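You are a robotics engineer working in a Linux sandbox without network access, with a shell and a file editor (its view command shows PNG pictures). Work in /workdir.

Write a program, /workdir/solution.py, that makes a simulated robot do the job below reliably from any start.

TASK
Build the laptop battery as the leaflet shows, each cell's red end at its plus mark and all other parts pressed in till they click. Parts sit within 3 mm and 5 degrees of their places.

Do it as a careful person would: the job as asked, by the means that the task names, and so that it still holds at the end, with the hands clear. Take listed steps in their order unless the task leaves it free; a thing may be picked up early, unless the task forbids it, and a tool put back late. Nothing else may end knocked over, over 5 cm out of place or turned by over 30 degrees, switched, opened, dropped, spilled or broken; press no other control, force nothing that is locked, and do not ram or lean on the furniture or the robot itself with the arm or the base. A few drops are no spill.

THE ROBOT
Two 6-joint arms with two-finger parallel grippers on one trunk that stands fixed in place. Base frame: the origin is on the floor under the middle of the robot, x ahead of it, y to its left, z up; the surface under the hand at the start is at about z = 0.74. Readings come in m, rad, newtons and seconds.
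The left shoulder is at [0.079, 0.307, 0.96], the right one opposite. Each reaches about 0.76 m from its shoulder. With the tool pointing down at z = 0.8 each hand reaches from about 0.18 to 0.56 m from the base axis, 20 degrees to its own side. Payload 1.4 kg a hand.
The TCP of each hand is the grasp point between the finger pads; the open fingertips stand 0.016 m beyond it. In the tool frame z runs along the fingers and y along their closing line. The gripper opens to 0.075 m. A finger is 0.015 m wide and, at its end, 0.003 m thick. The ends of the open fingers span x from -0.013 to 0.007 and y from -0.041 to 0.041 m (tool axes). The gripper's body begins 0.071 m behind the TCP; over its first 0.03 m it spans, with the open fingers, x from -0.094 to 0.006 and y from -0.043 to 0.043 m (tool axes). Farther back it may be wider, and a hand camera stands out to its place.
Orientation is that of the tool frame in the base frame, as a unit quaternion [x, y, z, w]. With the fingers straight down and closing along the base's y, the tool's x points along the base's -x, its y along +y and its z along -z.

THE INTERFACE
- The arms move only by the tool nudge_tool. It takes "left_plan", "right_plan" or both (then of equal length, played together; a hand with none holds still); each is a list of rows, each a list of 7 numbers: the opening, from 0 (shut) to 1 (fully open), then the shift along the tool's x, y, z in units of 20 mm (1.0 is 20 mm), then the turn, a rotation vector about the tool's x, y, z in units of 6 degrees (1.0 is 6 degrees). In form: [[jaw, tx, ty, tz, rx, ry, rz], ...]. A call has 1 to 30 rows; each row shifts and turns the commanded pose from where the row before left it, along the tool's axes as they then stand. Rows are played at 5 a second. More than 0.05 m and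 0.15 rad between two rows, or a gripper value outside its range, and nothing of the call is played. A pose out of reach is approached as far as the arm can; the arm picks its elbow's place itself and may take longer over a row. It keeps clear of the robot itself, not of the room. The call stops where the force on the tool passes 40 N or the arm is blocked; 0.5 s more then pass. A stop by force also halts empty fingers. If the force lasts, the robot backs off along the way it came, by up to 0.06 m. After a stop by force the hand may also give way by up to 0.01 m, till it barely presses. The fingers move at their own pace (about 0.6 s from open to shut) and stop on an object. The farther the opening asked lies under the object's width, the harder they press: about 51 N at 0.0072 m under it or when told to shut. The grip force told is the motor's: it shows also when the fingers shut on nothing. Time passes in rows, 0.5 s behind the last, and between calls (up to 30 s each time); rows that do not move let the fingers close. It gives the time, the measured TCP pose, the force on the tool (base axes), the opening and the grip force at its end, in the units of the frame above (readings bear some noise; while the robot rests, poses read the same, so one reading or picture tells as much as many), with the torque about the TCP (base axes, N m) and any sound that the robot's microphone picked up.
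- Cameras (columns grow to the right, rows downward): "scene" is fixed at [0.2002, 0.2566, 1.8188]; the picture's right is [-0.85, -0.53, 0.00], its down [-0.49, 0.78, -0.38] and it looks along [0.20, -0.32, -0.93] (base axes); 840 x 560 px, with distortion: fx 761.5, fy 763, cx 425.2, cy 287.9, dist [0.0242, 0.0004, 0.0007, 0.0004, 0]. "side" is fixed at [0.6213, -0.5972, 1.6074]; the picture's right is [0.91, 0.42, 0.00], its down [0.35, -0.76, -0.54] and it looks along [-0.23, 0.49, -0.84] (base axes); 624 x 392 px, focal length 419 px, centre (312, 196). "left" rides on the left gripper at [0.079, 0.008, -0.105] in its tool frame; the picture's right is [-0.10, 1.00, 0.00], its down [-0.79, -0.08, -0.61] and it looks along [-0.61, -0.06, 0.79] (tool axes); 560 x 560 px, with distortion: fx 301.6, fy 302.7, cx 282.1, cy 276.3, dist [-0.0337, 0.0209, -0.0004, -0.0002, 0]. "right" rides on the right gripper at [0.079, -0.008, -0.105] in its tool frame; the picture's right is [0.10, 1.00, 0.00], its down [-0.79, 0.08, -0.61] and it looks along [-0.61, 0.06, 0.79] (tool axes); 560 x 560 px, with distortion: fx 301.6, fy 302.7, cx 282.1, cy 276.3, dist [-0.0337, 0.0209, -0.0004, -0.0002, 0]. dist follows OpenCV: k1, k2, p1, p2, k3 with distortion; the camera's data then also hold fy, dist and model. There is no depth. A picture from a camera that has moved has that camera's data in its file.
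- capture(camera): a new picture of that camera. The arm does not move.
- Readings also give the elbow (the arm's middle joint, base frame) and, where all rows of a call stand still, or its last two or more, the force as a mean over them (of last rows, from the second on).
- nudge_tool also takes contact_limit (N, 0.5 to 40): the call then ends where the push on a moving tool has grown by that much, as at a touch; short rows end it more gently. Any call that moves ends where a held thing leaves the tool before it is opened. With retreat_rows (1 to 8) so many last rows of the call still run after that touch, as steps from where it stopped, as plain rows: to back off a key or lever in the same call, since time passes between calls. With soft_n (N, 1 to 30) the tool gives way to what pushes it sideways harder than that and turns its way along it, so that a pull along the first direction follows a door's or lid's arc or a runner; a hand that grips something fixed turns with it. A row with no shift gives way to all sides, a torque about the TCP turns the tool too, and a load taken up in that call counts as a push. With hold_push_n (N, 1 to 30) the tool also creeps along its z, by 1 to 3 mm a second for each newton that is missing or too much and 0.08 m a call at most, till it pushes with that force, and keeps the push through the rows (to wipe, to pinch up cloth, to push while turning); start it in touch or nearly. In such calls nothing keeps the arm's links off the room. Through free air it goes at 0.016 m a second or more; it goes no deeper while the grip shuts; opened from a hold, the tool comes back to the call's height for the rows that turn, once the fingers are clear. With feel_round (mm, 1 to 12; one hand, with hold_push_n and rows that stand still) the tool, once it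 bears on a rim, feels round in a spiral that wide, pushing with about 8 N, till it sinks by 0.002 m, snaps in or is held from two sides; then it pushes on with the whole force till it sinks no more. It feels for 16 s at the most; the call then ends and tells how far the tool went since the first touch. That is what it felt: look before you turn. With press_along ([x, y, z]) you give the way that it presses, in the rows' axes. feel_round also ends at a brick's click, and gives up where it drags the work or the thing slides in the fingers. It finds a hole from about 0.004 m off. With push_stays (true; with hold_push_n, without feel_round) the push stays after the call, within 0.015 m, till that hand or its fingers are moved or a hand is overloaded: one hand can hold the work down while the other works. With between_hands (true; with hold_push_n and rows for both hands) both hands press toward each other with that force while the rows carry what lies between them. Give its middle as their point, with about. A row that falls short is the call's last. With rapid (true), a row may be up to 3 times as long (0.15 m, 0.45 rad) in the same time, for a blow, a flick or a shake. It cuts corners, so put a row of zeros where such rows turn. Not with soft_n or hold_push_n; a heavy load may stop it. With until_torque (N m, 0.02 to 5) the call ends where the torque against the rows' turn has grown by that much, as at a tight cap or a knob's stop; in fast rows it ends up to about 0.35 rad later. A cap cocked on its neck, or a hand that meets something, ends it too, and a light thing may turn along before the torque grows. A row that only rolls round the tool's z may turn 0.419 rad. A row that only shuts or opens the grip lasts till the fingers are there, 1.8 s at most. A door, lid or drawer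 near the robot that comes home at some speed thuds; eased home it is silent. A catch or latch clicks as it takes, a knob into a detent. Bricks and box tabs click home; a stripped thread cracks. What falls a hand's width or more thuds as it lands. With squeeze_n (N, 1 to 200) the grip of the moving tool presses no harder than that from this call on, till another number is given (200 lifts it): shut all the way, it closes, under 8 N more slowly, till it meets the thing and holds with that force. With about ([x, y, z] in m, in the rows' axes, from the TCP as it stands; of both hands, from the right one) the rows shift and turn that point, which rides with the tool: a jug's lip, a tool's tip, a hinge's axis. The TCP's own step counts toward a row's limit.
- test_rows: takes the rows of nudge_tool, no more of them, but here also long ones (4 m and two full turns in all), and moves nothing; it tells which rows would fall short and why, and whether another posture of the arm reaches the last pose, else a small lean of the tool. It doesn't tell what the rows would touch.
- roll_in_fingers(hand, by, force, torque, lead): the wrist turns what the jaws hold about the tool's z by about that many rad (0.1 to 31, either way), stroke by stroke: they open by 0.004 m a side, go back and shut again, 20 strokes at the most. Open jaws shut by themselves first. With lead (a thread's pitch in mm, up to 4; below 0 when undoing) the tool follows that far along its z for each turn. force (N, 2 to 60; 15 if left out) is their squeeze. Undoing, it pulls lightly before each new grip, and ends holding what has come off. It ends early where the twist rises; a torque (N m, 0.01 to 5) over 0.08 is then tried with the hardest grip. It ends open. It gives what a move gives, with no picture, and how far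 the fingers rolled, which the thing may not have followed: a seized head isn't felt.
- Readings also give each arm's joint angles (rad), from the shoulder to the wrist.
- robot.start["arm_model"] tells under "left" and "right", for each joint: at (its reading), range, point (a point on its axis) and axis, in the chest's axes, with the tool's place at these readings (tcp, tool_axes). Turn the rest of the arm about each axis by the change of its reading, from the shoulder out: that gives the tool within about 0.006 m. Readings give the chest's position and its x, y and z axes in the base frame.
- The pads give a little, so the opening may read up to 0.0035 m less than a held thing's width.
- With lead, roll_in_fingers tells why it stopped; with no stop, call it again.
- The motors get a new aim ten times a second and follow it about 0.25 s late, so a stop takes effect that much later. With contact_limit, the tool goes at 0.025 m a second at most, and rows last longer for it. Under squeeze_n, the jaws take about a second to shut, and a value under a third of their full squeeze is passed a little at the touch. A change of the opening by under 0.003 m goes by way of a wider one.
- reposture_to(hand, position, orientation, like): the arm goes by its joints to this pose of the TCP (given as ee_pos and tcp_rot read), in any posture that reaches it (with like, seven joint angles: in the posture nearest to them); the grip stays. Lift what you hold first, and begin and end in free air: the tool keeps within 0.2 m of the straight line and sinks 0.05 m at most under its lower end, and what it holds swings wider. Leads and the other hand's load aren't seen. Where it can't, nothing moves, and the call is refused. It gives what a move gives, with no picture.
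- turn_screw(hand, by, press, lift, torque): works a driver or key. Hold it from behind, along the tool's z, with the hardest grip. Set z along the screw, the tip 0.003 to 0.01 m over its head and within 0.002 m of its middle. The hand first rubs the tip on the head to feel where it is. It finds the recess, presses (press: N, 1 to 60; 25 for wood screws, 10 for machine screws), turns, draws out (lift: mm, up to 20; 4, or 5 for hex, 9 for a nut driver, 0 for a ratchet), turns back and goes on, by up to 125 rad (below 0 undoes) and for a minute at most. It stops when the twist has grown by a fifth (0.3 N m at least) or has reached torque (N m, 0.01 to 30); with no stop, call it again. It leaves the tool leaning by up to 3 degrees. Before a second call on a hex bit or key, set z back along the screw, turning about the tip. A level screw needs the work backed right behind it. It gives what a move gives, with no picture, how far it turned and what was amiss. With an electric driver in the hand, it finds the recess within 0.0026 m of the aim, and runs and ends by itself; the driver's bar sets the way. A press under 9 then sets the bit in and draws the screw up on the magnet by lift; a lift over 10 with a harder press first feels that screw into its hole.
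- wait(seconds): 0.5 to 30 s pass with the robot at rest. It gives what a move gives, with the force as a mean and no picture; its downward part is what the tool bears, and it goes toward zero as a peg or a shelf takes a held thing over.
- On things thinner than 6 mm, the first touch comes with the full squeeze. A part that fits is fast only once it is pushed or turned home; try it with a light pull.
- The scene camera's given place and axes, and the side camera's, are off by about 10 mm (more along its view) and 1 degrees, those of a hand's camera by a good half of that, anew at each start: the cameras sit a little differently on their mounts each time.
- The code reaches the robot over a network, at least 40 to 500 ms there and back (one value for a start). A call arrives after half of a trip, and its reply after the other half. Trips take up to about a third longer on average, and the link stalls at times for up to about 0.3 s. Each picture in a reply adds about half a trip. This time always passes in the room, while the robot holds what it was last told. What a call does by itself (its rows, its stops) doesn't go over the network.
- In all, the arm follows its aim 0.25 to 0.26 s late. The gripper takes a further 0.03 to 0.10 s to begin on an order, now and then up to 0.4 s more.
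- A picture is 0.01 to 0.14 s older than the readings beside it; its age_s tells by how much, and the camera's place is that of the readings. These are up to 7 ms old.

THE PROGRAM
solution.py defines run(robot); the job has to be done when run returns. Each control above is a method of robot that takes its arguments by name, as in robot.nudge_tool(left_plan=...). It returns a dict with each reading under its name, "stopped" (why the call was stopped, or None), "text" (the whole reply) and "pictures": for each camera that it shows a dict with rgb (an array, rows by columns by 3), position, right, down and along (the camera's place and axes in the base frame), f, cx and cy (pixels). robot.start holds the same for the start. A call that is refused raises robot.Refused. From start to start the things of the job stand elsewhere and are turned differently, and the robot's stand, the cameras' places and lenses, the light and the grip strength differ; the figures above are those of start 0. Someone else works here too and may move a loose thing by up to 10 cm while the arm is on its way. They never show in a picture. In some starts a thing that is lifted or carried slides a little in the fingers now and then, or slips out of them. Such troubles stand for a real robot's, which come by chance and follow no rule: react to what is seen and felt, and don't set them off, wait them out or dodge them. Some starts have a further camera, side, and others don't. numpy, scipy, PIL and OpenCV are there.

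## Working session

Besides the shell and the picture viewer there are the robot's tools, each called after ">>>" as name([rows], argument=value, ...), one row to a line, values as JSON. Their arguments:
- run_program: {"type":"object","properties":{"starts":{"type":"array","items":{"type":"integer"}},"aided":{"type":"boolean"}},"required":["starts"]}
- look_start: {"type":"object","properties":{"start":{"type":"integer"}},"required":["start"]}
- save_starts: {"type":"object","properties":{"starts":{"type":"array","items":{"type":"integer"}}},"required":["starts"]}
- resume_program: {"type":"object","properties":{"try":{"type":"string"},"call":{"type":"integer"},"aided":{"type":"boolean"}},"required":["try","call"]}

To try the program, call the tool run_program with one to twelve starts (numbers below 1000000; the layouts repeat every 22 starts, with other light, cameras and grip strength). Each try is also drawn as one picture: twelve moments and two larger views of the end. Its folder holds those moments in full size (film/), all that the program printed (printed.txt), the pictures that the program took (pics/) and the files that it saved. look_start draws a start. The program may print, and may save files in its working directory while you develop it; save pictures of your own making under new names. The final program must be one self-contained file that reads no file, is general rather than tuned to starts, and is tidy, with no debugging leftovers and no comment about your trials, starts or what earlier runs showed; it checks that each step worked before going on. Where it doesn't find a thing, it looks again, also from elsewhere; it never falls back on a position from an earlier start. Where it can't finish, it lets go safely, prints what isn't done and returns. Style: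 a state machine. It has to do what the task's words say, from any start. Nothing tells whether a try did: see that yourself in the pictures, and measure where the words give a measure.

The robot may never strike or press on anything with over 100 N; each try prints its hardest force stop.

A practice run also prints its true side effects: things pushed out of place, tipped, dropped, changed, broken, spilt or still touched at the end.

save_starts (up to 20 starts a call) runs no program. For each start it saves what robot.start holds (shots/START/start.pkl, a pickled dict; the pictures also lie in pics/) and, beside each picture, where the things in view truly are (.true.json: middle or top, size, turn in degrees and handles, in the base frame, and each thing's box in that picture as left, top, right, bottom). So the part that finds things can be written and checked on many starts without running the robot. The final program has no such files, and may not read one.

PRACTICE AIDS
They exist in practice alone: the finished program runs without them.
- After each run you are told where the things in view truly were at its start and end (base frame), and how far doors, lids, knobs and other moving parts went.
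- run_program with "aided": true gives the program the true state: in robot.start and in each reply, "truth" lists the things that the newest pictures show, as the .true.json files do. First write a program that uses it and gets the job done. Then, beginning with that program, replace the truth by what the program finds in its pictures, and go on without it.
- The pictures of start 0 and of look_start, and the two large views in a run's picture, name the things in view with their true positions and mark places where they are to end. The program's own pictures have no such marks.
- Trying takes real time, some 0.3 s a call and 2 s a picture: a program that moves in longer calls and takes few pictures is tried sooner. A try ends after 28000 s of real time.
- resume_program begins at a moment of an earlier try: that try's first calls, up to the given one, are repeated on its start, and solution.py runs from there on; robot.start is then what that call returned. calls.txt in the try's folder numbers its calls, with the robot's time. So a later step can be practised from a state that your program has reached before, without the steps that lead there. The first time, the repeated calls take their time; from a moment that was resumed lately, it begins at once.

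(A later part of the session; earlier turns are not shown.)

```bash
cd /workdir; cat src/m_job.py
```

```text
# ---------------------------------------------------------------- the job

class GiveUp(Exception):
    """The job cannot be finished."""


HERE = np.eye(4)
SIDES = {"left": 1, "right": -1}
DRILL = (((-0.04, 0.06, 0.15), 0, 0), ((-0.01, 0.08, 0.08), -90, 0), ((0.0, 0.0, 0.06), -40, 10),
         ((0.0, 0.05, 0.06), 0, 20), ((0.0, 0.10, 0.07), 45, 0), ((0.0, 0.03, 0.06), -90, 20))
SWEEP = ([(x, 0.1) for x in (-0.15, 0.0, 0.13, 0.25)] + [(x, 0.3) for x in (0.25, 0.13, 0.0, -0.15)]
         + [(x, 0.46) for x in (-0.13, 0.0, 0.13)])
FINE = np.r_[0.5 * MM, 0.5 * MM, 1.2 * MM, 0.7 * DEGREE, 0.7 * DEGREE, 0.3 * DEGREE]
COARSE = FINE * [2.5, 2.5, 1, 2, 2, 4]
SURE, SLIDE = 0.25, 2 * MM


def proud(kind, offset):
    """How far the highest end of a part stands over its seat, from its pose relative to the seat."""
    return offset[2, 3] + abs(offset[2, :2]) @ kind.size[:2] / 2


def misfit(kind, offset):
    """How far the ends of a part lie beside or over their places, from its pose relative to the seat."""
    ends = np.outer((-0.5, 0.5), kind.size * [1, 0, 0])
    return np.linalg.norm(np.maximum(apply(offset, ends) - ends, [-1, -1, 0]), axis=1).max()


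def toppling(kind, T, place):
    """The turn, none or a half, that makes a part lying at T point away from a place at which it may have stood."""
    backward = abs(T[2, 2]) < 0.5 and 4 * MM < (place - T[:3, 3]) @ T[:3, 2] < 0.02
    return kind.flip if backward else HERE


def in_fingers(kind, seen, axis):
    """The tool's pose in a part's frame once the fingers have shut across an axis of it, from its pose in the tool's frame before."""
    across = seen[:3, axis]
    seen = pose(rot(np.cross(across * np.sign(across[1]), (0, 1, 0)))) @ shifted(seen, (0, 0, -0.012))
    return inv(shifted(seen, (0, -seen[1, 3], 0.011 if kind is CELL else 0.012)))


class Workplace:
    """The arms, what is known of the things before them, and the skills that the states are made of."""

    def __init__(self, robot):
        self.robot, self.estimate, self.ear = robot, Estimate(), Ear()
        self.arms = [Arm(robot, hand, self.estimate, self.ear) for hand in ("left", "right")]
        self.estimate.share([arm.calibration.span for arm in self.arms], doubt(40, 40, 8, 0.3, 0.3, 5))
        self.jig, self.tray, self.mark = (Mark(self.estimate) for _ in range(3))
        self.table, self.loose, self.fitted, self.hunches = None, [], [], []
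        self.pick, self.hold, self.mistaken, self.failures, self.demand = None, None, [], [], 1.0

    # ------------------------------------------------------------ what stands where

    def built(self, frame=HERE):
        return [(TRAY, frame)] + [(seat.kind.shape, frame @ seat.pose) for seat in self.fitted]

    def bodies(self, but=None):
        loose = [(part.kind.shape, part.pose) for part in self.loose if part is not but]
        return self.built(self.tray.pose) + [(JIG, self.jig.pose)] + loose

    def around(self, but=None):
        return Surroundings(self.table, self.bodies(but), self.failures)

    def held_pose(self):
        return self.arm.pose @ inv(self.hold)

    def holding(self):
        width = self.pick.width
        return max(0.4 * width, width - 4.5 * MM) < self.arm.opening < width + 2 * MM

    # ------------------------------------------------------------ moving about

    def use(self, arm):
        """Work with this arm from now on, the other one parked."""
        if arm is not self.arm:
            self.park()
            self.arm = arm

    def park(self):
        side = SIDES[self.arm.hand]
        self.travel(pose(pointing(side * 35), (0.24, side * 0.43, TABLE_Z + 0.23)))

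    def travel(self, goal):
        """Go to a pose by the lowest way that clears all things."""
        arm, start = self.arm, self.arm.pose
        points = finger_points(max(arm.opening, arm.jaw * FULL_OPENING))
        if self.hold is not None:
            points = np.vstack([points, apply(inv(self.hold), self.pick.part.kind.shape.corners)])
        ways = []
        for height in (0.055, 0.08, 0.11, 0.15) if self.table else (0.15,):
            ends = [arm.within_reach(shifted(T, UP * max(TABLE_Z + height - apply(T, points)[:, 2].min(), 0))) for T in (start, goal)]
            first, last = arm.kin.solve(arm.calibration.as_read(np.array(ends)))
            way = np.array([arm.calibration.true_pose(first + s * (last - first), 0 * first) for s in np.linspace(0, 1, 25)])
            cost = 100 * height + 1000 * max(-arm.room(way).min(), 0)
            if self.table:
                lowest = placed(way, points)[..., 2].min() - TABLE_Z
                cost += self.around().cost(way, points, 0.015).max() + 2000 * max(0.045 - lowest, 0)
            ways.append((cost, ends))
        up, over = min(ways, key=lambda way: way[0])[1]
        if gap(start, up)[0] > 4 * MM:
            arm.line(up, 0.02)
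        if gap(over, goal)[0] > 4 * MM:
            arm.swing(over)
            arm.line(goal, 0.02)
        else:
            arm.swing(goal)

    def rise(self, height, push=None):
        arm = self.arm
        bend, room = min(0.4, arm.bend(arm.pose) - 0.03), min(0.0, arm.room(arm.pose) - 0.02)
        arm.line(arm.within_reach(shifted(arm.pose, UP * height), bend, room), push=push)

    def vantage(self, arm, point, height, turn=0.0, ahead=1.0):
        """A pose from which the camera sees a point of the table from that height, as steeply as it can."""
        roll, pitch = choices(np.arange(-90, 91, 15.0), np.arange(-20, 41, 5.0))
        R = pointing(np.angle(complex(*(point - arm.kin.base)[:2]), deg=True) + roll, pitch)
        sight = R @ arm.mount[:3, :3] @ [0.0, -0.35, 1.0]
        poses = pose(R, point + sight * height / sight[:, 2:] - R @ arm.mount[:3, 3])
        barred = (arm.room(poses) < 0.1) | (arm.bend(poses) < 0.4) | (poses[:, 0, 3] > ahead)
        hidden = beam_gap(np.linspace(point, (poses @ arm.mount)[:, :3, 3], 12, axis=1)) < 0
        cost = abs(pitch + 10) + 0.2 * abs(roll - turn) + 100 * hidden + 1e3 * barred
        if self.table:
            cost += 40 * self.around().cost(poses, finger_points(FULL_OPENING), 0.02)
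        return poses[cost.argmin()] if cost.min() < 1e3 else None

    # ------------------------------------------------------------ looking

    def look(self, others=()):
        """A picture by the working hand, which also brings the tray's place and the calibration up to date."""
        view, others = self.arm.look(), list(others)
        if self.hold is not None:
            others.append((self.pick.part.kind.shape, self.held_pose()))
        self.estimate.observe(self.arm, view, self.tray, self.built(), [(JIG, self.jig.pose)] + others, 0, 0.45)
        self.estimate.observe(self.arm, view, self.jig, [(JIG, HERE)], self.built(self.tray.pose) + others, 0, 0.45)
        say("  look", untwist(inv(self.jig.pose) @ self.tray.pose)[[0, 1, 5]] * [1e3, 1e3, 57.3], view=view)
        return view

    def look_at(self, point, height, turn):
        """A picture of a point of the table by the handier arm, or None if it cannot take one."""
        arm = min(self.arms, key=lambda arm: np.linalg.norm((point - arm.kin.base)[:2]) + 0.1 * (arm is not self.arm))
        T = self.vantage(arm, np.r_[point[:2], TABLE_Z], height, turn)
        if T is None:
            return None
        self.use(arm)
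        arm.jaw = 1.0
        self.travel(T)
        return self.look()

    def stray(self, kind):
        """The pose of a part of that kind that lies on the tray besides the fitted ones, or None."""
        points = apply(self.tray.pose, np.outer((0.12, 0.09, 0.03, -0.03, -0.09, -0.12), (0, SIDES[self.arm.hand], 0)))
        views = [self.look_at(point, 0.19, turn) for point, turn in zip(points, (40, 0, 0, 0, 0, 40))]
        sure, T = find_stray(kind, [view for view in views if view], self.tray.pose, self.bodies())
        say("  stray", sure, *([] if T is None else [untwist(inv(self.tray.pose) @ T) * ([1e3] * 3 + [57.3] * 3)]), shown=[] if T is None else [(kind.shape, T)])
        return T if sure > (1.8 if kind.pale else 1) * SURE * self.demand else None

    def lock_on(self, guess, first):
        """Find the tray with the working hand's camera, from several places if need be."""
        arm = self.arm
        views = [View(self.robot.start["pictures"][arm.hand])]
        for turn, x, y, height in ((0, 0, 0, 0.3), (-25, 0, 0.05, 0.36), (25, 0.1, 0, 0.4), (0, -0.1, 0.1, 0.4), (0, 0, -0.1, 0.4)):
            T = self.vantage(arm, guess + (x, SIDES[arm.hand] * y, 0), height, turn)
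            if T is None:
                continue
            self.travel(T)
            view = arm.look()
            views.append(view)
            arm.mount, share = fit_mount(views, arm.told_mount, arm.opening)
            view.T, view.hidden = arm.pose @ arm.mount, gripper_mask(view, arm.mount, arm.opening)
            if share < 0.5 or len(views) < 3:
                continue
            T, share = find_tray(view, 3.0)
            say("  tray", arm.hand, share, T[:3, 3], yaw_of(T))
            if share > 0.55 and (first or gap(T, self.jig.pose)[0] < 0.1 and gap(T, self.jig.pose)[1] < 0.5):
                if first:
                    self.jig.put(pose(rot_z(yaw_of(T)), (*T[:2, 3], TABLE_Z + TRAY_FLOOR)), 0, 0)
                    self.tray.put(self.jig.pose, 0.5 * MM, 0.2 * DEGREE)
                self.estimate.take(arm, self.jig, inv(arm.pose) @ T, np.linalg.inv(doubt(2, 2, 2, 0.7, 0.7, 0.7)))
                return
        raise GiveUp("the tray is not in sight")

    def calibrate(self):
        """Look at the tray from many postures, so as to learn the arm's faults and the camera's colours."""
        arm, side, balances = self.arm, SIDES[self.arm.hand], []
        for (x, y, z), yaw, pitch in DRILL:
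            T = arm.within_reach(pose(pointing(side * yaw, pitch), np.r_[self.jig.pose[:2, 3], TABLE_Z] + (x, side * y, z)))
            if arm.room(T) > 0.04:
                arm.swing(T)
                balances.append(colour_balance(self.look(), self.jig.pose))
        arm.balance = np.nanmedian(balances, 0)

    def credit(self, kind, place):
        """How far a likeness counts: less for a pale part on a rack, and where one was mistaken before."""
        on_rack = kind.pale and self.table.at(self.table.grown(self.table.racks, 0.004), place)
        return 0.55 ** (int(on_rack) + sum(1.3 * covered([part], place[:2], 5 * MM) for part in self.mistaken))

    def spot_parts(self, kind, views, count, rests):
        """Add up to so many parts of a kind, resting in one of these ways, that the views show and that are not yet known.

        The runners-up are kept as hunches."""
        table, parts, least = self.table, [], SURE * self.demand
        known = [part for part in self.loose if part.kind is kind or kind is not CELL]
        unlikely = (table.jig if kind.directed else table.bulky) | (table.heights > 0.03)
        for barred, demand in ((unlikely, least), (table.jig | ~unlikely | ~table.grown(table.mat, 0.025), 2 * SURE)):

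            def allowed(places):
                return ~table.at(barred | table.beyond, places) & ~covered(known + parts, places, 5 * MM)

            found = [(sure * self.credit(kind, T[:3, 3]), T) for rest in rests for sure, T in find_parts(kind, views, count, allowed, rest)]
            found.sort(key=lambda fit: -fit[0])
            say("  found", kind.name, *[np.r_[sure, T[:2, 3], T[2, 2]] for sure, T in found[:count + 2]])
            parts += [Part(kind, table.resting(kind, T), doubtful=sure < 2 * least)
                      for sure, T in found[:count - len(parts)] if sure > demand]
            for sure, T in found[:count + 2]:
                noted = parts + [hunch for hunch in self.hunches if hunch.kind is kind]
                self.hunches += [Part(kind, T)] if sure > 0.5 * demand and not covered(noted, T[:2, 3], 0.02) else []
            if len(parts) == count or kind.pale and self.demand == 1:
                break
        self.loose += parts
        return parts

    def locate(self, reach=0.0):
        """Measure where the part to be picked lies; false if it is not there. With a reach, it is sought and judged anew."""
        arm, part = self.arm, self.pick.part
        kind, view = part.kind, self.look([(part.kind.shape, part.pose)])
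        others, T = self.bodies(part), self.mark.pose
        sure, seen = fit_part(view, kind, T, others)
        if reach and sure < 0.7:
            turns = np.arange(-88, 89, 8) if kind.size[kind.long] < 0.035 else np.arange(-24, 25, 8)
            for rest in kind.rests if sure < 0.5 else kind.rests[1:]:
                U = self.table.resting(kind, self.mark.pose @ pose(rest)) if rest is not kind.rests[0] else self.mark.pose
                fit = fit_part(view, kind, match_part(view, kind, U, reach, turns), others)
                turned = rest is not kind.rests[0]
                if fit[0] > sure + 0.15 * turned and not (turned and U[2, 2] < -0.5):
                    (sure, seen), T = fit, U
            if self.mark.pose[2, 2] > 0.8:
                T, seen = (U @ toppling(kind, seen, self.mark.pose[:3, 3]) for U in (T, seen))
        say("  locate", sure, untwist(inv(self.mark.pose) @ seen) * ([1e3] * 3 + [57.3] * 3), shown=[(kind.shape, seen)])
        if reach and sure < (1.6 if kind is PAD else 1 if part.doubtful or kind.pale else 0.6) * SURE * self.demand:
            return False
        if sure > SURE / 2 and (gap(seen, self.mark.pose)[0] > 4 * MM or gap(seen, self.mark.pose)[1] > 5 * DEGREE):
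            turn = rotvec(seen[:3, :3] @ T[:3, :3].T)[2]
            self.mark.put(pose(rot_z(turn) @ T[:3, :3], view.on_plane(view.project(seen[:3, 3]), T[2, 3])), 4 * MM, 5 * DEGREE)
        in_tool = inv(arm.pose) @ self.mark.pose
        ray = unit(in_tool[:3, 3] - arm.mount[:3, 3])
        noise = carry(in_tool) @ doubt(0.1, 0.1, 0.1, 0.5, 0.5, 0.5) @ carry(in_tool).T
        noise[:3, :3] += np.outer(ray, ray) * (8 * MM) ** 2
        share = self.estimate.observe(arm, view, self.mark, [(kind.shape, HERE)], others, noise, 0.4)
        say("  share", share)
        part.pose = self.mark.pose
        return sure > SURE / 2 or share > 0.6

    def watch_hold(self):
        """Look at the held part and note where it sits in the fingers; gives how far it has slid along their pads.

        The depth and tilt of a small part do not show from here, so they stay as they were when it was gripped.
        A cell that sinks out of the fingers seems to slide one way, so that way counts for more."""
        view, kind, P = self.look(), self.pick.part.kind, self.held_pose()
        view.T = self.arm.pose @ self.arm.mount
        across = self.arm.pose[:3, 1]
        up = P[:3, abs(P[2, :3]).argmax()] if kind is not CELL else np.cross(P[:3, 0], across)
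        frame = pose(np.c_[unit(np.cross(across, up)), across, unit(np.cross(np.cross(across, up), across))], P[:3, 3])
        rest = (0.4, 2, 1, 1.5, 0.4) if kind is LID else (0.3, 0.02, 0.1, 0.05, 0.3)
< truncated lines 268-574 >
...else []
            self.demand *= 0.85 if pick.part.askew else 1
            return self.lose(before[:3, 3])
        moved, turned = gap(before, pick.part.pose)
        if moved > 0.01 or turned > 12 * DEGREE:
            return self.choose
        return self.draw_near if isinstance(pick, Rake) else self.grip

    def grip(self):
        """Lower the fingers round the part, shut them and lift it."""
        arm, pick, part = self.arm, self.pick, self.pick.part
        clear = (part.kind.size[2] - part.kind.lift + 7 * MM) / -(part.pose @ pick.grip)[2, 2]
        if pick.blind:
            self.travel(backed(part.pose @ pick.grip, 0.05))
        arm.line(backed(part.pose @ pick.grip, clear))
        if not pick.blind and not self.locate():
            self.failures.append(part.pose @ pick.grip)
            arm.line(backed(arm.pose, 0.04))
            return self.lose(part.pose[:3, 3])
        goal = shifted(part.pose @ pick.grip, UP * self.trim)
        arm.settle(backed(goal, clear), COARSE, tries=2)
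        self.shut_at(goal)
        if part.askew and self.unclicked() < 0:
            return self.leave_in_tray
        return self.lift if self.holding() else self.let_lie

    def lift(self):
        """Try whether what is gripped comes up, and see how it sits in the fingers."""
        arm, pick, part, start = self.arm, self.pick, self.pick.part, self.arm.pose
        self.rise(0.014, (0, 0, 0))
        say("  lifted", (arm.pose - start)[:3, 3] * 1e3, arm.force)
        if arm.pose[2, 3] < start[2, 3] + (3 if part.kind is LID else 6) * MM:
            arm.line(start, push=(0, 0, 0))
            return self.let_lie
        self.hold = in_fingers(part.kind, inv(start) @ part.pose, pick.axis)
        self.loose.remove(part)
        self.handled, self.suspect, self.trim = True, self.suspect or abs(part.pose[2, 2]) < 0.8, 0
        if abs(part.pose[2, 2]) < 0.8:
            print(f"The {part.kind.name} had fallen over.")
        self.rise(0.016)
        if part.askew and (self.unclicked() < 0 or self.tray_follows(start)):
            arm.line(start, 0.003, push=(0, 0, 0))
            return self.leave_in_tray
        if pick.blind or self.watch_hold() > (1.25 + 0.5 * self.tries) * SLIDE:
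            self.failures.append(start)
            return self.set_down
        if pick.passing:
            return self.hand_over
        return self.carry if pick.direct and not part.askew else self.set_down

    def hand_over(self):
        """Stand up a part that is too long to be gripped by its ends: the other hand takes it by its top, if that is toward it."""
        pick, kind, giver, hold = self.pick, self.pick.part.kind, self.arm, self.hold
        taker = self.arms[giver is self.arms[0]]
        meeting = Meeting(giver, taker, pick, hold, self.around())
        say("  meeting", meeting.cost)
        self.tries += 3
        if meeting.cost > 3 * DETOUR or self.tries > 40:
            return self.set_down
        self.travel(meeting.place @ hold)
        P, taken = self.held_pose(), False
        self.arm, self.hold, taker.jaw = taker, None, meeting.opening / FULL_OPENING
        try:
            other_side, pick.odds = pick.odds, self.odds_of_top(kind, P, meeting.grip)
            if pick.odds >= other_side:
                self.shut_at(P @ meeting.grip)
                taken = 0.4 * kind.size[1] < taker.opening < kind.size[1] + 2 * MM
            else:
                hold, pick.rest = inv(kind.flip) @ hold, pick.rest @ kind.flip[:3, :3]
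        finally:
            if taken:
                hold = in_fingers(kind, inv(taker.pose) @ P, 1)
                pick.arm, pick.width, pick.rest, giver, taker = taker, kind.size[1], np.eye(3), taker, giver
            self.withdraw(taker)
            self.arm, self.hold = giver, hold
        return self.set_down if taken else self.hand_over

    def let_lie(self):
        """Open the fingers again, which have shut on nothing or on something that is fast; grip lower or higher next time."""
        part = self.pick.part
        part.snags, self.trim = part.snags + 1, np.clip(self.trim + (1.5 if self.holding() else -2) * MM, -4 * MM, 3 * MM)
        self.arm.set_opening(self.pick.opening)
        self.arm.line(backed(self.arm.pose, 0.04))
        self.failures.append(part.pose @ self.pick.grip)
        if part.snags < 3 - part.doubtful:
            return self.choose
        self.mistaken, self.trim = self.mistaken + [part] * part.kind.pale, 0
        return self.lose(part.pose[:3, 3])

    def leave_in_tray(self):
        """Let go of a part that has turned out to be fast in the tray: it is home, or it is one that was fitted before."""
        part, seat = self.pick.part, self.seats[0]
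        self.loose = [other for other in self.loose if other is not part]
        self.arm.relax()
        self.let_go(part.kind.slack, 0.03)
        self.tray.loosen(2 * MM, DEGREE)
        if gap(part.pose, self.tray.pose @ seat.pose)[0] < 0.012:
            return self.check if seat.kind is CELL else self.tick_off
        return self.search_table

    def draw_near(self):
        """Rake a part nearer that cannot be gripped where it lies."""
        arm, rake = self.arm, self.pick
        T, place = rake.part.pose @ rake.grip, rake.part.pose[:3, 3]
        self.travel(shifted(T, UP * 0.03))
        arm.line(shifted(T, UP * 0.012))
        arm.settle(shifted(T, UP * 0.01), COARSE, tries=2)
        arm.line(shifted(T, -UP * 2 * MM), 0.003, push=-UP)
        say("  landed", (arm.pose - T)[:3, 3] * 1e3, arm.force)
        way = [shifted(T, share * rake.way - UP * 2 * MM) for share in np.linspace(0, 1, 20)]
        arm.play(arm.joints(way), [-1.5 * UP] * len(way))
        say("  raked", (arm.pose - T)[:3, 3] * 1e3, arm.force)
        arm.line(shifted(arm.pose, UP * 0.01 - 0.1 * rake.way), 0.004)
        self.rise(0.03)
        self.tries += 2
        return self.lose(place + 0.7 * rake.way)

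    def carry(self):
        """Take the part over its seat."""
        seat = self.seats[0]
        costs = seating_costs(self.arm, seat, self.tray.pose, self.hold[None], self.around())[0]
        if costs.min() > 3 * DETOUR:
            return self.set_down
        self.way, self.attempts, self.pops = seat.ways[costs.argmin()] @ pose(None, (self.bias, 0, 0)), 0, self.ear.pops
        self.travel(shifted(self.tray.pose @ self.way @ self.hold, UP * (seat.kind.rim + 0.02)))
        return self.insert if self.watch_hold() < SLIDE else self.set_down

    def insert(self):
        """Aim the part at its seat and let it in; where it catches on the rim, feel for the opening."""
        arm, kind = self.arm, self.seats[0].kind
        self.attempts += 1
        hover = max(kind.rim + 2 * MM, kind.drop)
        arm.line(shifted(self.tray.pose @ self.way @ self.hold, UP * (hover + 5 * MM)), 0.006)
        if self.watch_hold() > SLIDE:
            return self.set_down
        if self.attempts > 4:
            return self.judge_side
        goal = self.tray.pose @ self.way
        arm.line(shifted(goal @ self.hold, UP * (hover + MM)), 0.004)
        arm.settle(shifted(goal @ self.hold, UP * hover), FINE, inv(self.hold)[:3, 3], 7 if kind is LID else 5)
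        say("  settled", goal=goal)
        self.tray.loosen(1.5 * MM, 0.6 * DEGREE)
        if kind.drop > kind.rim or self.sinks(goal):
            return self.release
        miss = (inv(goal) @ self.held_pose())[:2, 3]
        along, across = (-np.sign(miss[k] + 1e-9) * goal[:3, k] * [1, 1, 0] for k in (0, 1))
        ways = [across, along, -across, -along] if abs(miss[1]) > 0.4 * abs(miss[0]) else [along, across, -along, -across]
        return self.release if self.rub(goal, ways[:2 * self.attempts]) else self.insert

    def judge_side(self):
        """A part of nearly square section that keeps catching on the rim may be lying on its side."""
        kind = self.seats[0].kind
        if self.suspect and kind.square:
            self.hold, self.pick.rest = inv(pose(kind.rests[1])) @ self.hold, kind.rests[1]
        self.suspect = not self.suspect
        return self.set_down

    def release(self):
        """Let the part go in its seat."""
        kind = self.seats[0].kind
        self.arm.relax()
        height = (self.held_pose() - self.tray.pose @ self.way)[2, 3]
        if kind.drop < kind.rim and height > kind.drop + 3.5 * MM and self.unclicked() >= 0:
            return self.insert
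        self.let_go(kind.slack, max(kind.size[2] - kind.lift + 0.014, 0.02))
        return self.check

    def set_down(self):
        """Stand the part on a free spot of the mat, to be gripped anew."""
        arm, part = self.arm, self.pick.part
        spot = free_spot(self.pick, self.hold, self.seats[0], self.arms, self.tray.pose, self.around())
        if spot is None:
            raise GiveUp(f"there is no room to put the {part.kind.name} down")
        self.travel(shifted(spot @ self.hold, UP * 0.03))
        self.watch_hold()
        arm.line(shifted(spot @ self.hold, UP * 0.008))
        landed = self.lower(spot, -4 * MM)
        arm.relax()
        if self.held_pose()[2, 3] > spot[2, 3] + landed + 1.5 * MM:
            self.lower(spot, landed - 1.5 * MM)
        left = self.held_pose()
        self.let_go(0.01, 0.03)
        self.loose.append(Part(part.kind, pose(spot[:3, :3], (*left[:2, 3], spot[2, 3]))))
        return self.choose

    def check(self):
        """See that the part stands in its seat."""
        seat = self.seats[0]
        if seat.kind in (CELL, LID):
            return self.check_cell if seat.kind is CELL else self.check_lid
        sure, offset = self.inspect(seat)
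        if self.unclicked() < 0:
            return self.tick_off
        return self.press if sure > SURE / 2 and np.linalg.norm(offset[:2, 3]) < 6 * MM + abs(offset[2, 3]) else self.take_back

    def check_cell(self):
        """A cell does not click: in doubt, feel whether it lies as low as it should."""
        seat = self.seats[0]
        sure, offset = self.inspect(seat)
        if sure > 1.4 * SURE and misfit(CELL, offset) < 3 * MM:
            return self.tick_off
        if self.tap(seat, 0, (4, 7)) > 3.5 * MM:
            return self.take_back
        sure, offset = self.inspect(seat)
        return self.tick_off if sure > SURE / 2 and misfit(CELL, offset) < 4.5 * MM else self.search_tray

    def check_lid(self):
        """Square the lid on the tray; if an end stays up, it is to be put on a little farther that way."""
        seat = self.seats[0]
        self.inspect(seat)
        for _ in range(2):
            self.square(seat)
            offset = self.inspect(seat)[1]
            if proud(LID, offset) < 4 * MM:
                return self.tick_off if self.unclicked() < 0 else self.take_back if self.unclicked() > 0 else self.press
        if abs(offset[2, 0]) * LID.size[0] > 3 * MM:
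            self.bias = np.clip(self.bias + 0.6 * MM * np.sign(offset[2, 0]), -1.2 * MM, 1.2 * MM)
        return self.take_back

    def press(self):
        """Press the part in till it clicks."""
        seat, fast = self.seats[0], self.ear.fast
        end = min(max(seat.kind.size[0] / 2 - 0.012, 0), 0.06)
        for along, forces in ((0, (6, 11, 16)), (-end, (8, 16)), (end, (8, 16)), (0, (12, 24))):
            self.tap(seat, along, forces)
            if self.ear.fast > fast or self.unclicked() < 0:
                return self.tick_off
            self.inspect(seat)
        if self.ear.pops > self.pops and seat.kind is not LID:
            self.press_again(seat, 1)
        return self.tick_off if self.unclicked() < 0 else self.judge_way_up

    def judge_way_up(self):
        """A part that will not click may be the wrong way up, if it has lain on its side or has failed before."""
        kind, T = self.seats[0].kind, self.tray.pose @ self.way
        if self.suspect and kind.size[kind.long] < WIDEST and not kind.directed:
            view = self.look([(kind.shape, T)])
            upright, turned = (fit_part(view, kind, U, self.bodies())[0] for U in (T, T @ kind.flip))
            self.way = self.way @ kind.flip if turned > 0.9 * upright or kind.square else self.way
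        self.suspect = not self.suspect
        return self.take_back

    def mend(self):
        """Press in again what has popped loose."""
        print("A part has popped loose and is pressed in again.")
        self.press_again(self.fitted[-1])
        if self.unclicked() > 0:
            print("It was not heard to click.")
            self.ear.snaps += self.unclicked()
        return self.choose

    def take_back(self):
        """Count a part that is not home as loose again."""
        kind = self.seats[0].kind
        print(f"The {kind.name} is not home and is taken out again.")
        T = self.stray(kind) if kind is CELL else None
        self.loose.append(Part(kind, shifted(self.tray.pose @ self.way, UP * 3 * MM) if T is None else T, askew=True))
        return self.choose

    def tick_off(self):
        self.fitted.append(self.seats.pop(0))
        self.tries, self.bias, self.failures, self.mistaken, self.demand = 0, 0, [], [], 1.0
        self.handled = self.suspect = False
        return self.choose

    def recover(self):
        """Go on after a move that was stopped."""
        self.jolts += 1
        if self.jolts > 40 or self.table is None:
            raise GiveUp("the arm keeps being stopped")
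        if self.hold is not None and not self.holding():
            print(f"The {self.pick.part.kind.name} has slipped out of the fingers.")
            return self.lose(self.arm.pose[:3, 3])
        picking = self.pick and self.pick.part in self.loose
        self.failures += [self.pick.part.pose @ self.pick.grip if picking else self.arm.pose] * 2
        if self.hold is None and self.arm.jaw == 0 and self.arm.opening > 2 * MM:
            self.arm.set_opening(self.arm.opening + 0.01)
        self.rise(0.03)
        return self.choose if self.hold is None else self.set_down

    def abandon(self):
        """Put down what is held, take the hand away and tell what is left to do."""
        print("Not done:", ", ".join(seat.kind.name for seat in self.seats))
        for step in (self.set_down, self.put_on_tray, self.park):
            try:
                if self.hold is not None or step == self.park:
                    step()
            except (GiveUp, *self.troubles) as trouble:
                print(f"While letting go: {trouble}.")
        return None

    def put_on_tray(self):
        """With no room elsewhere, lay the held part on the tray over its seat."""
        goal = self.tray.pose @ self.seats[0].pose
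        goal = pose(self.held_pose()[:3, :3], goal[:3, 3])
        self.travel(shifted(goal @ self.hold, UP * 0.04))
        self.lower(goal, self.seats[0].kind.rim)
        self.let_go(0.01, 0.04)

    def finish(self):
        self.park()
        print("The battery is built.")
        return None


def say(*words, **more):
    pass


def run(robot):
    job = Job(robot)
    job.run(job.survey)
```

```bash
cd /workdir; sed -n 266,576p src/m_job.py
```

```text
        frame = pose(np.c_[unit(np.cross(across, up)), across, unit(np.cross(np.cross(across, up), across))], P[:3, 3])
        rest = (0.4, 2, 1, 1.5, 0.4) if kind is LID else (0.3, 0.02, 0.1, 0.05, 0.3)
        fits = [fit_motion(view, [(kind.shape, P)], self.bodies(), frame, doubt(size, *rest), reaches)
                for size, reaches in ((0.7, [2, 2]), (3, [10, 4, 2]))]
        M, share, _ = fits[int(fits[1][2][0, 0] > 1.6 * fits[0][2][0, 0])]
        say("  hold", share, untwist(inv(frame) @ M @ frame) * ([1e3] * 3 + [57.3] * 3), [round(f[2][0, 0] * 1e-6) for f in fits], shown=[(kind.shape, M @ P)])
        if share < (0.5 if kind is LID else 0.12):
            return np.inf
        self.hold = inv(M @ P) @ self.arm.pose
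        shift = (inv(frame) @ M @ frame)[0, 3]
        return 0.0 if kind is LID else max(shift, -1.7 * shift) if kind is CELL else abs(shift)

    def odds_of_top(self, kind, P, grip):
        """Come up to a part that the other hand holds at P; how much more the near face looks like its top than its underside."""
        self.travel(self.arm.within_reach(backed(P @ grip, 0.1)))
        self.arm.line(backed(P @ grip, 0.03))
        view = self.look([(kind.shape, P)])
        upright, turned = (fit_part(view, kind, U, self.bodies())[0] + 0.01 for U in (P, P @ kind.flip))
        say("  top", upright, turned, shown=[(kind.shape, P)])
        return upright / turned

    def tray_follows(self, start):
        """Whether the tray has come along with the hand since that stood at the start."""
        view, held = self.arm.look(), [(self.pick.part.kind.shape, self.held_pose())]
        stayed, came = (fit_motion(view, self.built(T), held, T, doubt(2, 2, 2, 1, 1, 1), [6, 2])[1]
                        for T in (self.tray.pose, shifted(self.tray.pose, (self.arm.pose - start)[:3, 3])))
        say("  follows", stayed, came)
        return came > max(stayed, 0.35)

    def inspect(self, seat):
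        """How sure a new picture makes it that the seat's part is there, and its pose relative to the seat."""
        view = self.look([(seat.kind.shape, self.tray.pose @ seat.pose)])
        T = self.tray.pose @ seat.pose
        sure, seen = fit_part(view, seat.kind, T, self.bodies())
        say("  inspect", sure, untwist(inv(T) @ seen) * ([1e3] * 3 + [57.3] * 3), shown=[(seat.kind.shape, seen)])
        return sure, inv(T) @ seen

    # ------------------------------------------------------------ touching

    def shut_at(self, goal):
        """Bring the open fingers round a part and shut them, gently at first."""
        arm = self.arm
        arm.line(goal, 0.004)
        arm.settle(goal, COARSE, tries=2)
        if gap(arm.pose, goal)[0] > 7 * MM:
            raise Jolt("the fingers do not get round the part")
        arm.relax()
        arm.settle(goal, 2 * COARSE, tries=1)
        arm.set_opening(0, 5)
        arm.set_opening(0)
        say("  gripped", arm.opening, untwist(inv(goal) @ arm.pose) * ([1e3] * 3 + [57.3] * 3))

    def withdraw(self, arm):
        """Open a hand that is beside the other one, draw it back along its fingers and park it."""
        self.arm = arm
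        arm.set_opening(Meeting.opening)
        arm.line(arm.within_reach(backed(arm.pose, 0.09)))
        self.park()

    def lower(self, goal, height):
        """Bring the held part down to that height over the goal, if nothing stops it; gives the height reached."""
        self.arm.line(shifted(goal @ self.hold, UP * height), 0.003, push=(0, 0, 0))
        say("  lowered", goal=goal)
        return self.held_pose()[2, 3] - goal[2, 3]

    def sinks(self, goal):
        """Whether the held part, going down from where it is, passes the rim and gets to where it is let go."""
        kind = self.pick.part.kind
        for height in sorted({max(kind.rim - 5.5 * MM, kind.drop), kind.drop}, reverse=True):
            nearer = shifted(goal, (self.held_pose() - goal)[:3, 3] * [0.5, 0.5, 0])
            caught = self.lower(nearer, height) > min(height + 2.7 * MM, kind.rim - 1.5 * MM)
            if caught or self.unclicked() < 0:
                return self.unclicked() < 0
        return True

    def rub(self, goal, ways):
        """Slide the held part along the rim under a light weight, in each of some ways; true when it sinks in."""
        arm, landed, force = self.arm, self.held_pose()[2, 3], 0.7
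        for way in ways:
            for _ in range(5):
                offset = (self.held_pose() - goal)[:3, 3] @ way
                if offset > 1.7 * MM:
                    break
                aim = shifted(goal, way * (offset + MM) + UP * (landed - MM - goal[2, 3])) @ self.hold
                arm.play(arm.joints([blend(arm.pose, aim, s) for s in (0.5, 1)]), [way * force * s - 2.5 * UP for s in (0.7, 1)])
                say("  rub", way * force, goal=goal)
                if self.unclicked() < 0 or self.held_pose()[2, 3] < landed - 1.8 * MM:
                    return self.unclicked() < 0 or self.sinks(goal)
                force += 0.4
            force = max(0.7, force - 0.8)
        return False

    def let_go(self, slack, height):
        """Open the fingers and draw them off."""
        self.hold = None
        self.arm.set_opening(self.pick.width + slack)
        say("  opened")
        self.rise(height)

    def stand_over(self, seat, alongs, height, opening, turns=(0, 180)):
        """Bring the handier arm over a seat; gives the pose at which the fingertips are that high over its middle."""
        along, turn, pitch = choices(alongs, turns, np.arange(-36, 37, 6))
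        frame = self.tray.pose @ seat.pose
        R = pointing(yaw_of(frame) / DEGREE + turn, pitch)
        poses = pose(R, apply(frame, np.c_[along, 0 * along, height + 0 * along])) @ pose(None, -fingertip(R))
        cost = 0.25 * abs(pitch) + 100 * abs(along) + self.around().cost(shifted(poses, UP * 3 * MM), finger_points(opening), 1.5 * MM)
        change = 14 * np.minimum(np.linalg.norm(R - self.arm.pose[:3, :3], axis=(1, 2)), 1)
        costs = np.array([cost + reach_cost(arm, poses, shifted(poses, UP * 0.04)) + (change if arm is self.arm else 20)
                          for arm in self.arms])
        if not np.isfinite(costs.min()):
            raise Jolt("out of reach")
        hand, best = np.unravel_index(costs.argmin(), costs.shape)
        in_tray = inv(self.tray.pose) @ poses[best]
        self.use(self.arms[hand])
        self.arm.jaw = opening / FULL_OPENING
        over = pose(poses[best, :3, :3], (*poses[best, :2, 3], max(poses[best, 2, 3], frame[2, 3]) + 0.028))
        if gap(self.arm.pose, over)[0] > 0.025 or gap(self.arm.pose, over)[1] > 0.15:
            self.travel(over)
            self.look([] if seat in self.fitted else [(seat.kind.shape, frame)])
        return self.tray.pose @ in_tray

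    def tap(self, seat, along, forces):
        """Press on the seat's part with the shut fingertips, harder and harder till it clicks; gives how high it stands."""
        fast = self.ear.fast
        T = self.stand_over(seat, [along], seat.kind.size[2] / 2, 0.0, range(0, 360, 30 if seat.kind is LID else 180))
        arm, tip = self.arm, fingertip(T)
        arm.line(shifted(T, UP * (min(seat.kind.rim, 8 * MM) + 4 * MM)))
        if arm.opening > 2 * MM:
            arm.set_opening(0)
        arm.line(shifted(T, UP * 5 * MM), 0.004, push=(0, 0, 0))
        if np.linalg.norm((apply(arm.pose, tip) - apply(T, tip))[:2]) > 1.5 * MM:
            arm.settle(shifted(T, UP * 6 * MM), COARSE * [1, 1, 2, 1, 1, 1], tip, 2)
        arm.line(T, 0.003, push=-UP)
        for force in forces:
            arm.play(arm.joints([T]) * 2, [-UP * force] * 2)
            say("  tap", force, (apply(arm.pose, tip) - apply(T, tip)) * 1e3)
            if self.ear.fast > fast:
                break
        height = (apply(arm.pose, tip) - apply(T, tip))[2]
        arm.play(arm.joints([T]) * 2, [-UP * force / 2, 0 * UP])
        self.tray.loosen(0.7 * MM, 0.3 * DEGREE)
        self.rise(0.02)
        say("  tapped")
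        return height

    def square(self, seat):
        """Pinch the lid and the tray under it together: their sides come flush, and the lid drops over the parts."""
        T = self.stand_over(seat, (0, -0.025, 0.025, -0.05, 0.05), 3.5 * MM - seat.pose[2, 3], 0.072)
        self.arm.line(T, 0.006)
        self.arm.settle(T, COARSE, tries=2)
        self.arm.set_opening(0, 6)
        say("  pinched", self.arm.opening)
        self.arm.set_opening(0.072)
        self.tray.loosen(1.5 * MM, 0.6 * DEGREE)
        self.rise(0.04)

    def unclicked(self):
        """How many of the fitted parts have popped loose, going by the sounds."""
        return sum(seat.kind is not CELL for seat in self.fitted) - self.ear.fast

    def press_again(self, last, spare=0):
        """Press on the fitted parts, those nearest to a seat first, till as many have clicked as should, and some to spare."""
        kinds = [seat.kind for seat in self.fitted]
        open_to_view = self.fitted[kinds.index(LID) if LID in kinds else 0:]
        near = sorted((seat for seat in open_to_view if seat.kind is not CELL), key=last.distance)
        for seat, force in [(seat, force) for force in (7, 9, 9) for seat in near]:
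            for _ in range(3):
                pops = self.ear.pops
                if self.unclicked() + spare > 0:
                    say("  again", seat.kind.name, seat.pose[1, 3] * 1e3)
                    self.tap(seat, 0, [force])
                if self.ear.pops == pops:
                    break


class Job(Workplace):
    """The state machine. Each state is a method that returns the next state, or None at the end."""

    def __init__(self, robot):
        super().__init__(robot)
        self.seats, self.way, self.lost_at = list(LEAFLET), None, None
        self.tries = self.attempts = self.jolts = self.pops = self.bias = self.trim = 0
        self.handled = self.suspect = False
        self.troubles = (Jolt, robot.Refused, ValueError, cv2.error)

    def run(self, state):
        while state:
            say("STATE", state.__name__, job=self)
            try:
                state = state()
            except GiveUp as reason:
                print(f"Giving up: {reason}.")
                state = self.abandon
            except self.troubles as trouble:
                say("  JOLT", repr(trouble), trouble=trouble)
                state = self.recover

    def survey(self):
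        """Find the tray, calibrate each arm on it and look over the table."""
        T, share = find_tray(View(self.robot.start["pictures"]["scene"]), 0.7)
        before_chest = np.mean([arm.kin.base for arm in self.arms], 0) + (0.34, 0, 0)
        guess, views = np.r_[(T[:3, 3] if share > 0.55 else before_chest)[:2], TABLE_Z], []
        for first, arm in zip((True, False), self.arms[::-1]):
            self.use(arm)
            self.lock_on(guess, first)
            self.calibrate()
            guess = np.r_[self.jig.pose[:2, 3], TABLE_Z]
            for x, y in SWEEP:
                T = self.vantage(arm, guess + (x, SIDES[arm.hand] * y, 0), 0.28 if y < 0.4 else 0.32, ahead=guess[0] + 0.14)
                if T is not None:
                    self.travel(T)
                    views.append(self.look())
        say("  views", views=views)
        self.table = Table(views, self.jig.pose)
        kinds = [seat.kind for seat in self.seats]
        self.table.racks &= ~covered(self.spot_parts(LID, views, 1, LID.rests), self.table.grid, 5 * MM)
        for kind in dict.fromkeys(kind for kind in kinds if kind is not LID):
            self.spot_parts(kind, views, kinds.count(kind), kind.rests[:1])
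        self.table.carve(views, [(part.kind.shape, part.pose) for part in self.loose])
        return self.choose

    def choose(self):
        """Pick the part, the arm and the grip for the next seat."""
        if self.unclicked() > 0 and not any(part.askew for part in self.loose):
            return self.mend
        if not self.seats:
            return self.finish
        seat, self.tries, self.pick, self.lost_at = self.seats[0], self.tries + 1, None, None
        if self.tries > 40:
            raise GiveUp(f"the {seat.kind.name} would not go in")
        bound = 300.0
        for part in [part for part in self.loose if part.askew] or self.loose:
            for arm in sorted(self.arms, key=lambda arm: arm is not self.arm) if part.kind is seat.kind else ():
                change = 3 * (arm is not self.arm)
                pick = Pick(arm, part, seat, self.tray.pose, self.around(part), bound - change)
                if pick.cost < bound - change:
                    self.pick, bound = pick, pick.cost + change
        for part in self.loose if bound > 5 * DETOUR else ():
            flat = abs(part.pose[2, 2]) < 0.8 or part.kind.size[2] < part.kind.size[:2].min()
            if part.kind is seat.kind and not part.doubtful and not part.askew and (flat or not self.pick):
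                rake = min((Rake(arm, part, self.around(part)) for arm in self.arms), key=lambda rake: rake.cost)
                self.pick, bound = (rake, rake.cost) if rake.cost < bound else (self.pick, bound)
        say("  pick", pick=self.pick)
        return self.approach if self.pick else self.search

    def sweep(self, points, height=0.27):
        """Look at points of the table in turn, till a new part of the kind that is needed shows; true if one does."""
        kind, views = self.seats[0].kind, []
        for number, point in enumerate(points):
            view = self.look_at(point, height, 40 * (-1) ** (number + self.tries))
            if view:
                views = views[-3:] + [view.without([(part.kind.shape, part.pose) for part in self.loose if part.kind is kind])]
                for part in self.spot_parts(kind, views, 1, kind.rests) if number else ():
                    part.pose = part.pose @ toppling(kind, part.pose, point)
                    return True
        return False

    def search(self):
        """Look for a part of the kind that is needed, round the place where one was lost."""
        if self.lost_at is not None and self.sweep([self.lost_at] * 2):
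            return self.choose
        return self.search_tray if self.handled or self.demand < 1 else self.search_table

    def search_tray(self):
        """Look whether such a part has fallen on the tray, or into one of its seats."""
        kind = self.seats[0].kind
        T = self.stray(kind)
        if T is None:
            return self.search_table
        self.tries += 1
        for seat, way in [(seat, way) for seat in self.seats if seat.kind is kind and self.tries < 12 for way in seat.ways]:
            offset = inv(self.tray.pose @ way) @ T
            if misfit(kind, offset) < 7 * MM and offset[2, 2] > 0.9:
                self.seats.insert(0, self.seats.pop(self.seats.index(seat)))
                self.way = way
                self.stand_over(seat, [0], 0.01, 0.03)
                return self.check
        self.loose.append(Part(kind, T, askew=True))
        return self.choose

    def search_table(self):
        """Follow the hunches, then look all over the table; if that is in vain, be content with less likeness the next time."""
        for hunch in [hunch for hunch in self.hunches if hunch.kind is self.seats[0].kind and not hunch.snags]:
            hunch.snags += 1
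            if self.sweep([hunch.pose[:3, 3]] * 2, 0.18):
                return self.choose
        middle = self.jig.pose[:3, 3]
        near = middle if self.lost_at is None else self.lost_at
        points = [middle + (x, side * y, 0) for x, y in SWEEP for side in (1, -1) if y < 0.4]
        if not self.sweep(sorted(points, key=lambda point: np.linalg.norm(point - near))):
            self.demand, self.tries = 0.75 * self.demand, self.tries + 4
        return self.choose

    def lose(self, place):
        """Strike the part that was to be picked off the list, and seek it round that place."""
        self.loose, self.hold, self.lost_at = [part for part in self.loose if part is not self.pick.part], None, place
        return self.search

    def approach(self):
        """Bring the open hand over the part and make sure that it is still there."""
        pick, before = self.pick, self.pick.part.pose
        self.use(pick.arm)
        self.arm.jaw = pick.opening / FULL_OPENING
        self.mark.put(before, 5 * MM, 5 * DEGREE)
        above = self.vantage(pick.arm, before[:3, 3], 0.17) if pick.blind else None
        self.travel(backed(before @ pick.grip, 0.05) if above is None else above)
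        if not self.locate(0.015):
            self.failures.append(before @ pick.grip)
            self.mistaken += [pick.part] if pick.part.kind.pale else []
            self.demand *= 0.85 if pick.part.askew else 1
            return self.lose(before[:3, 3])
```

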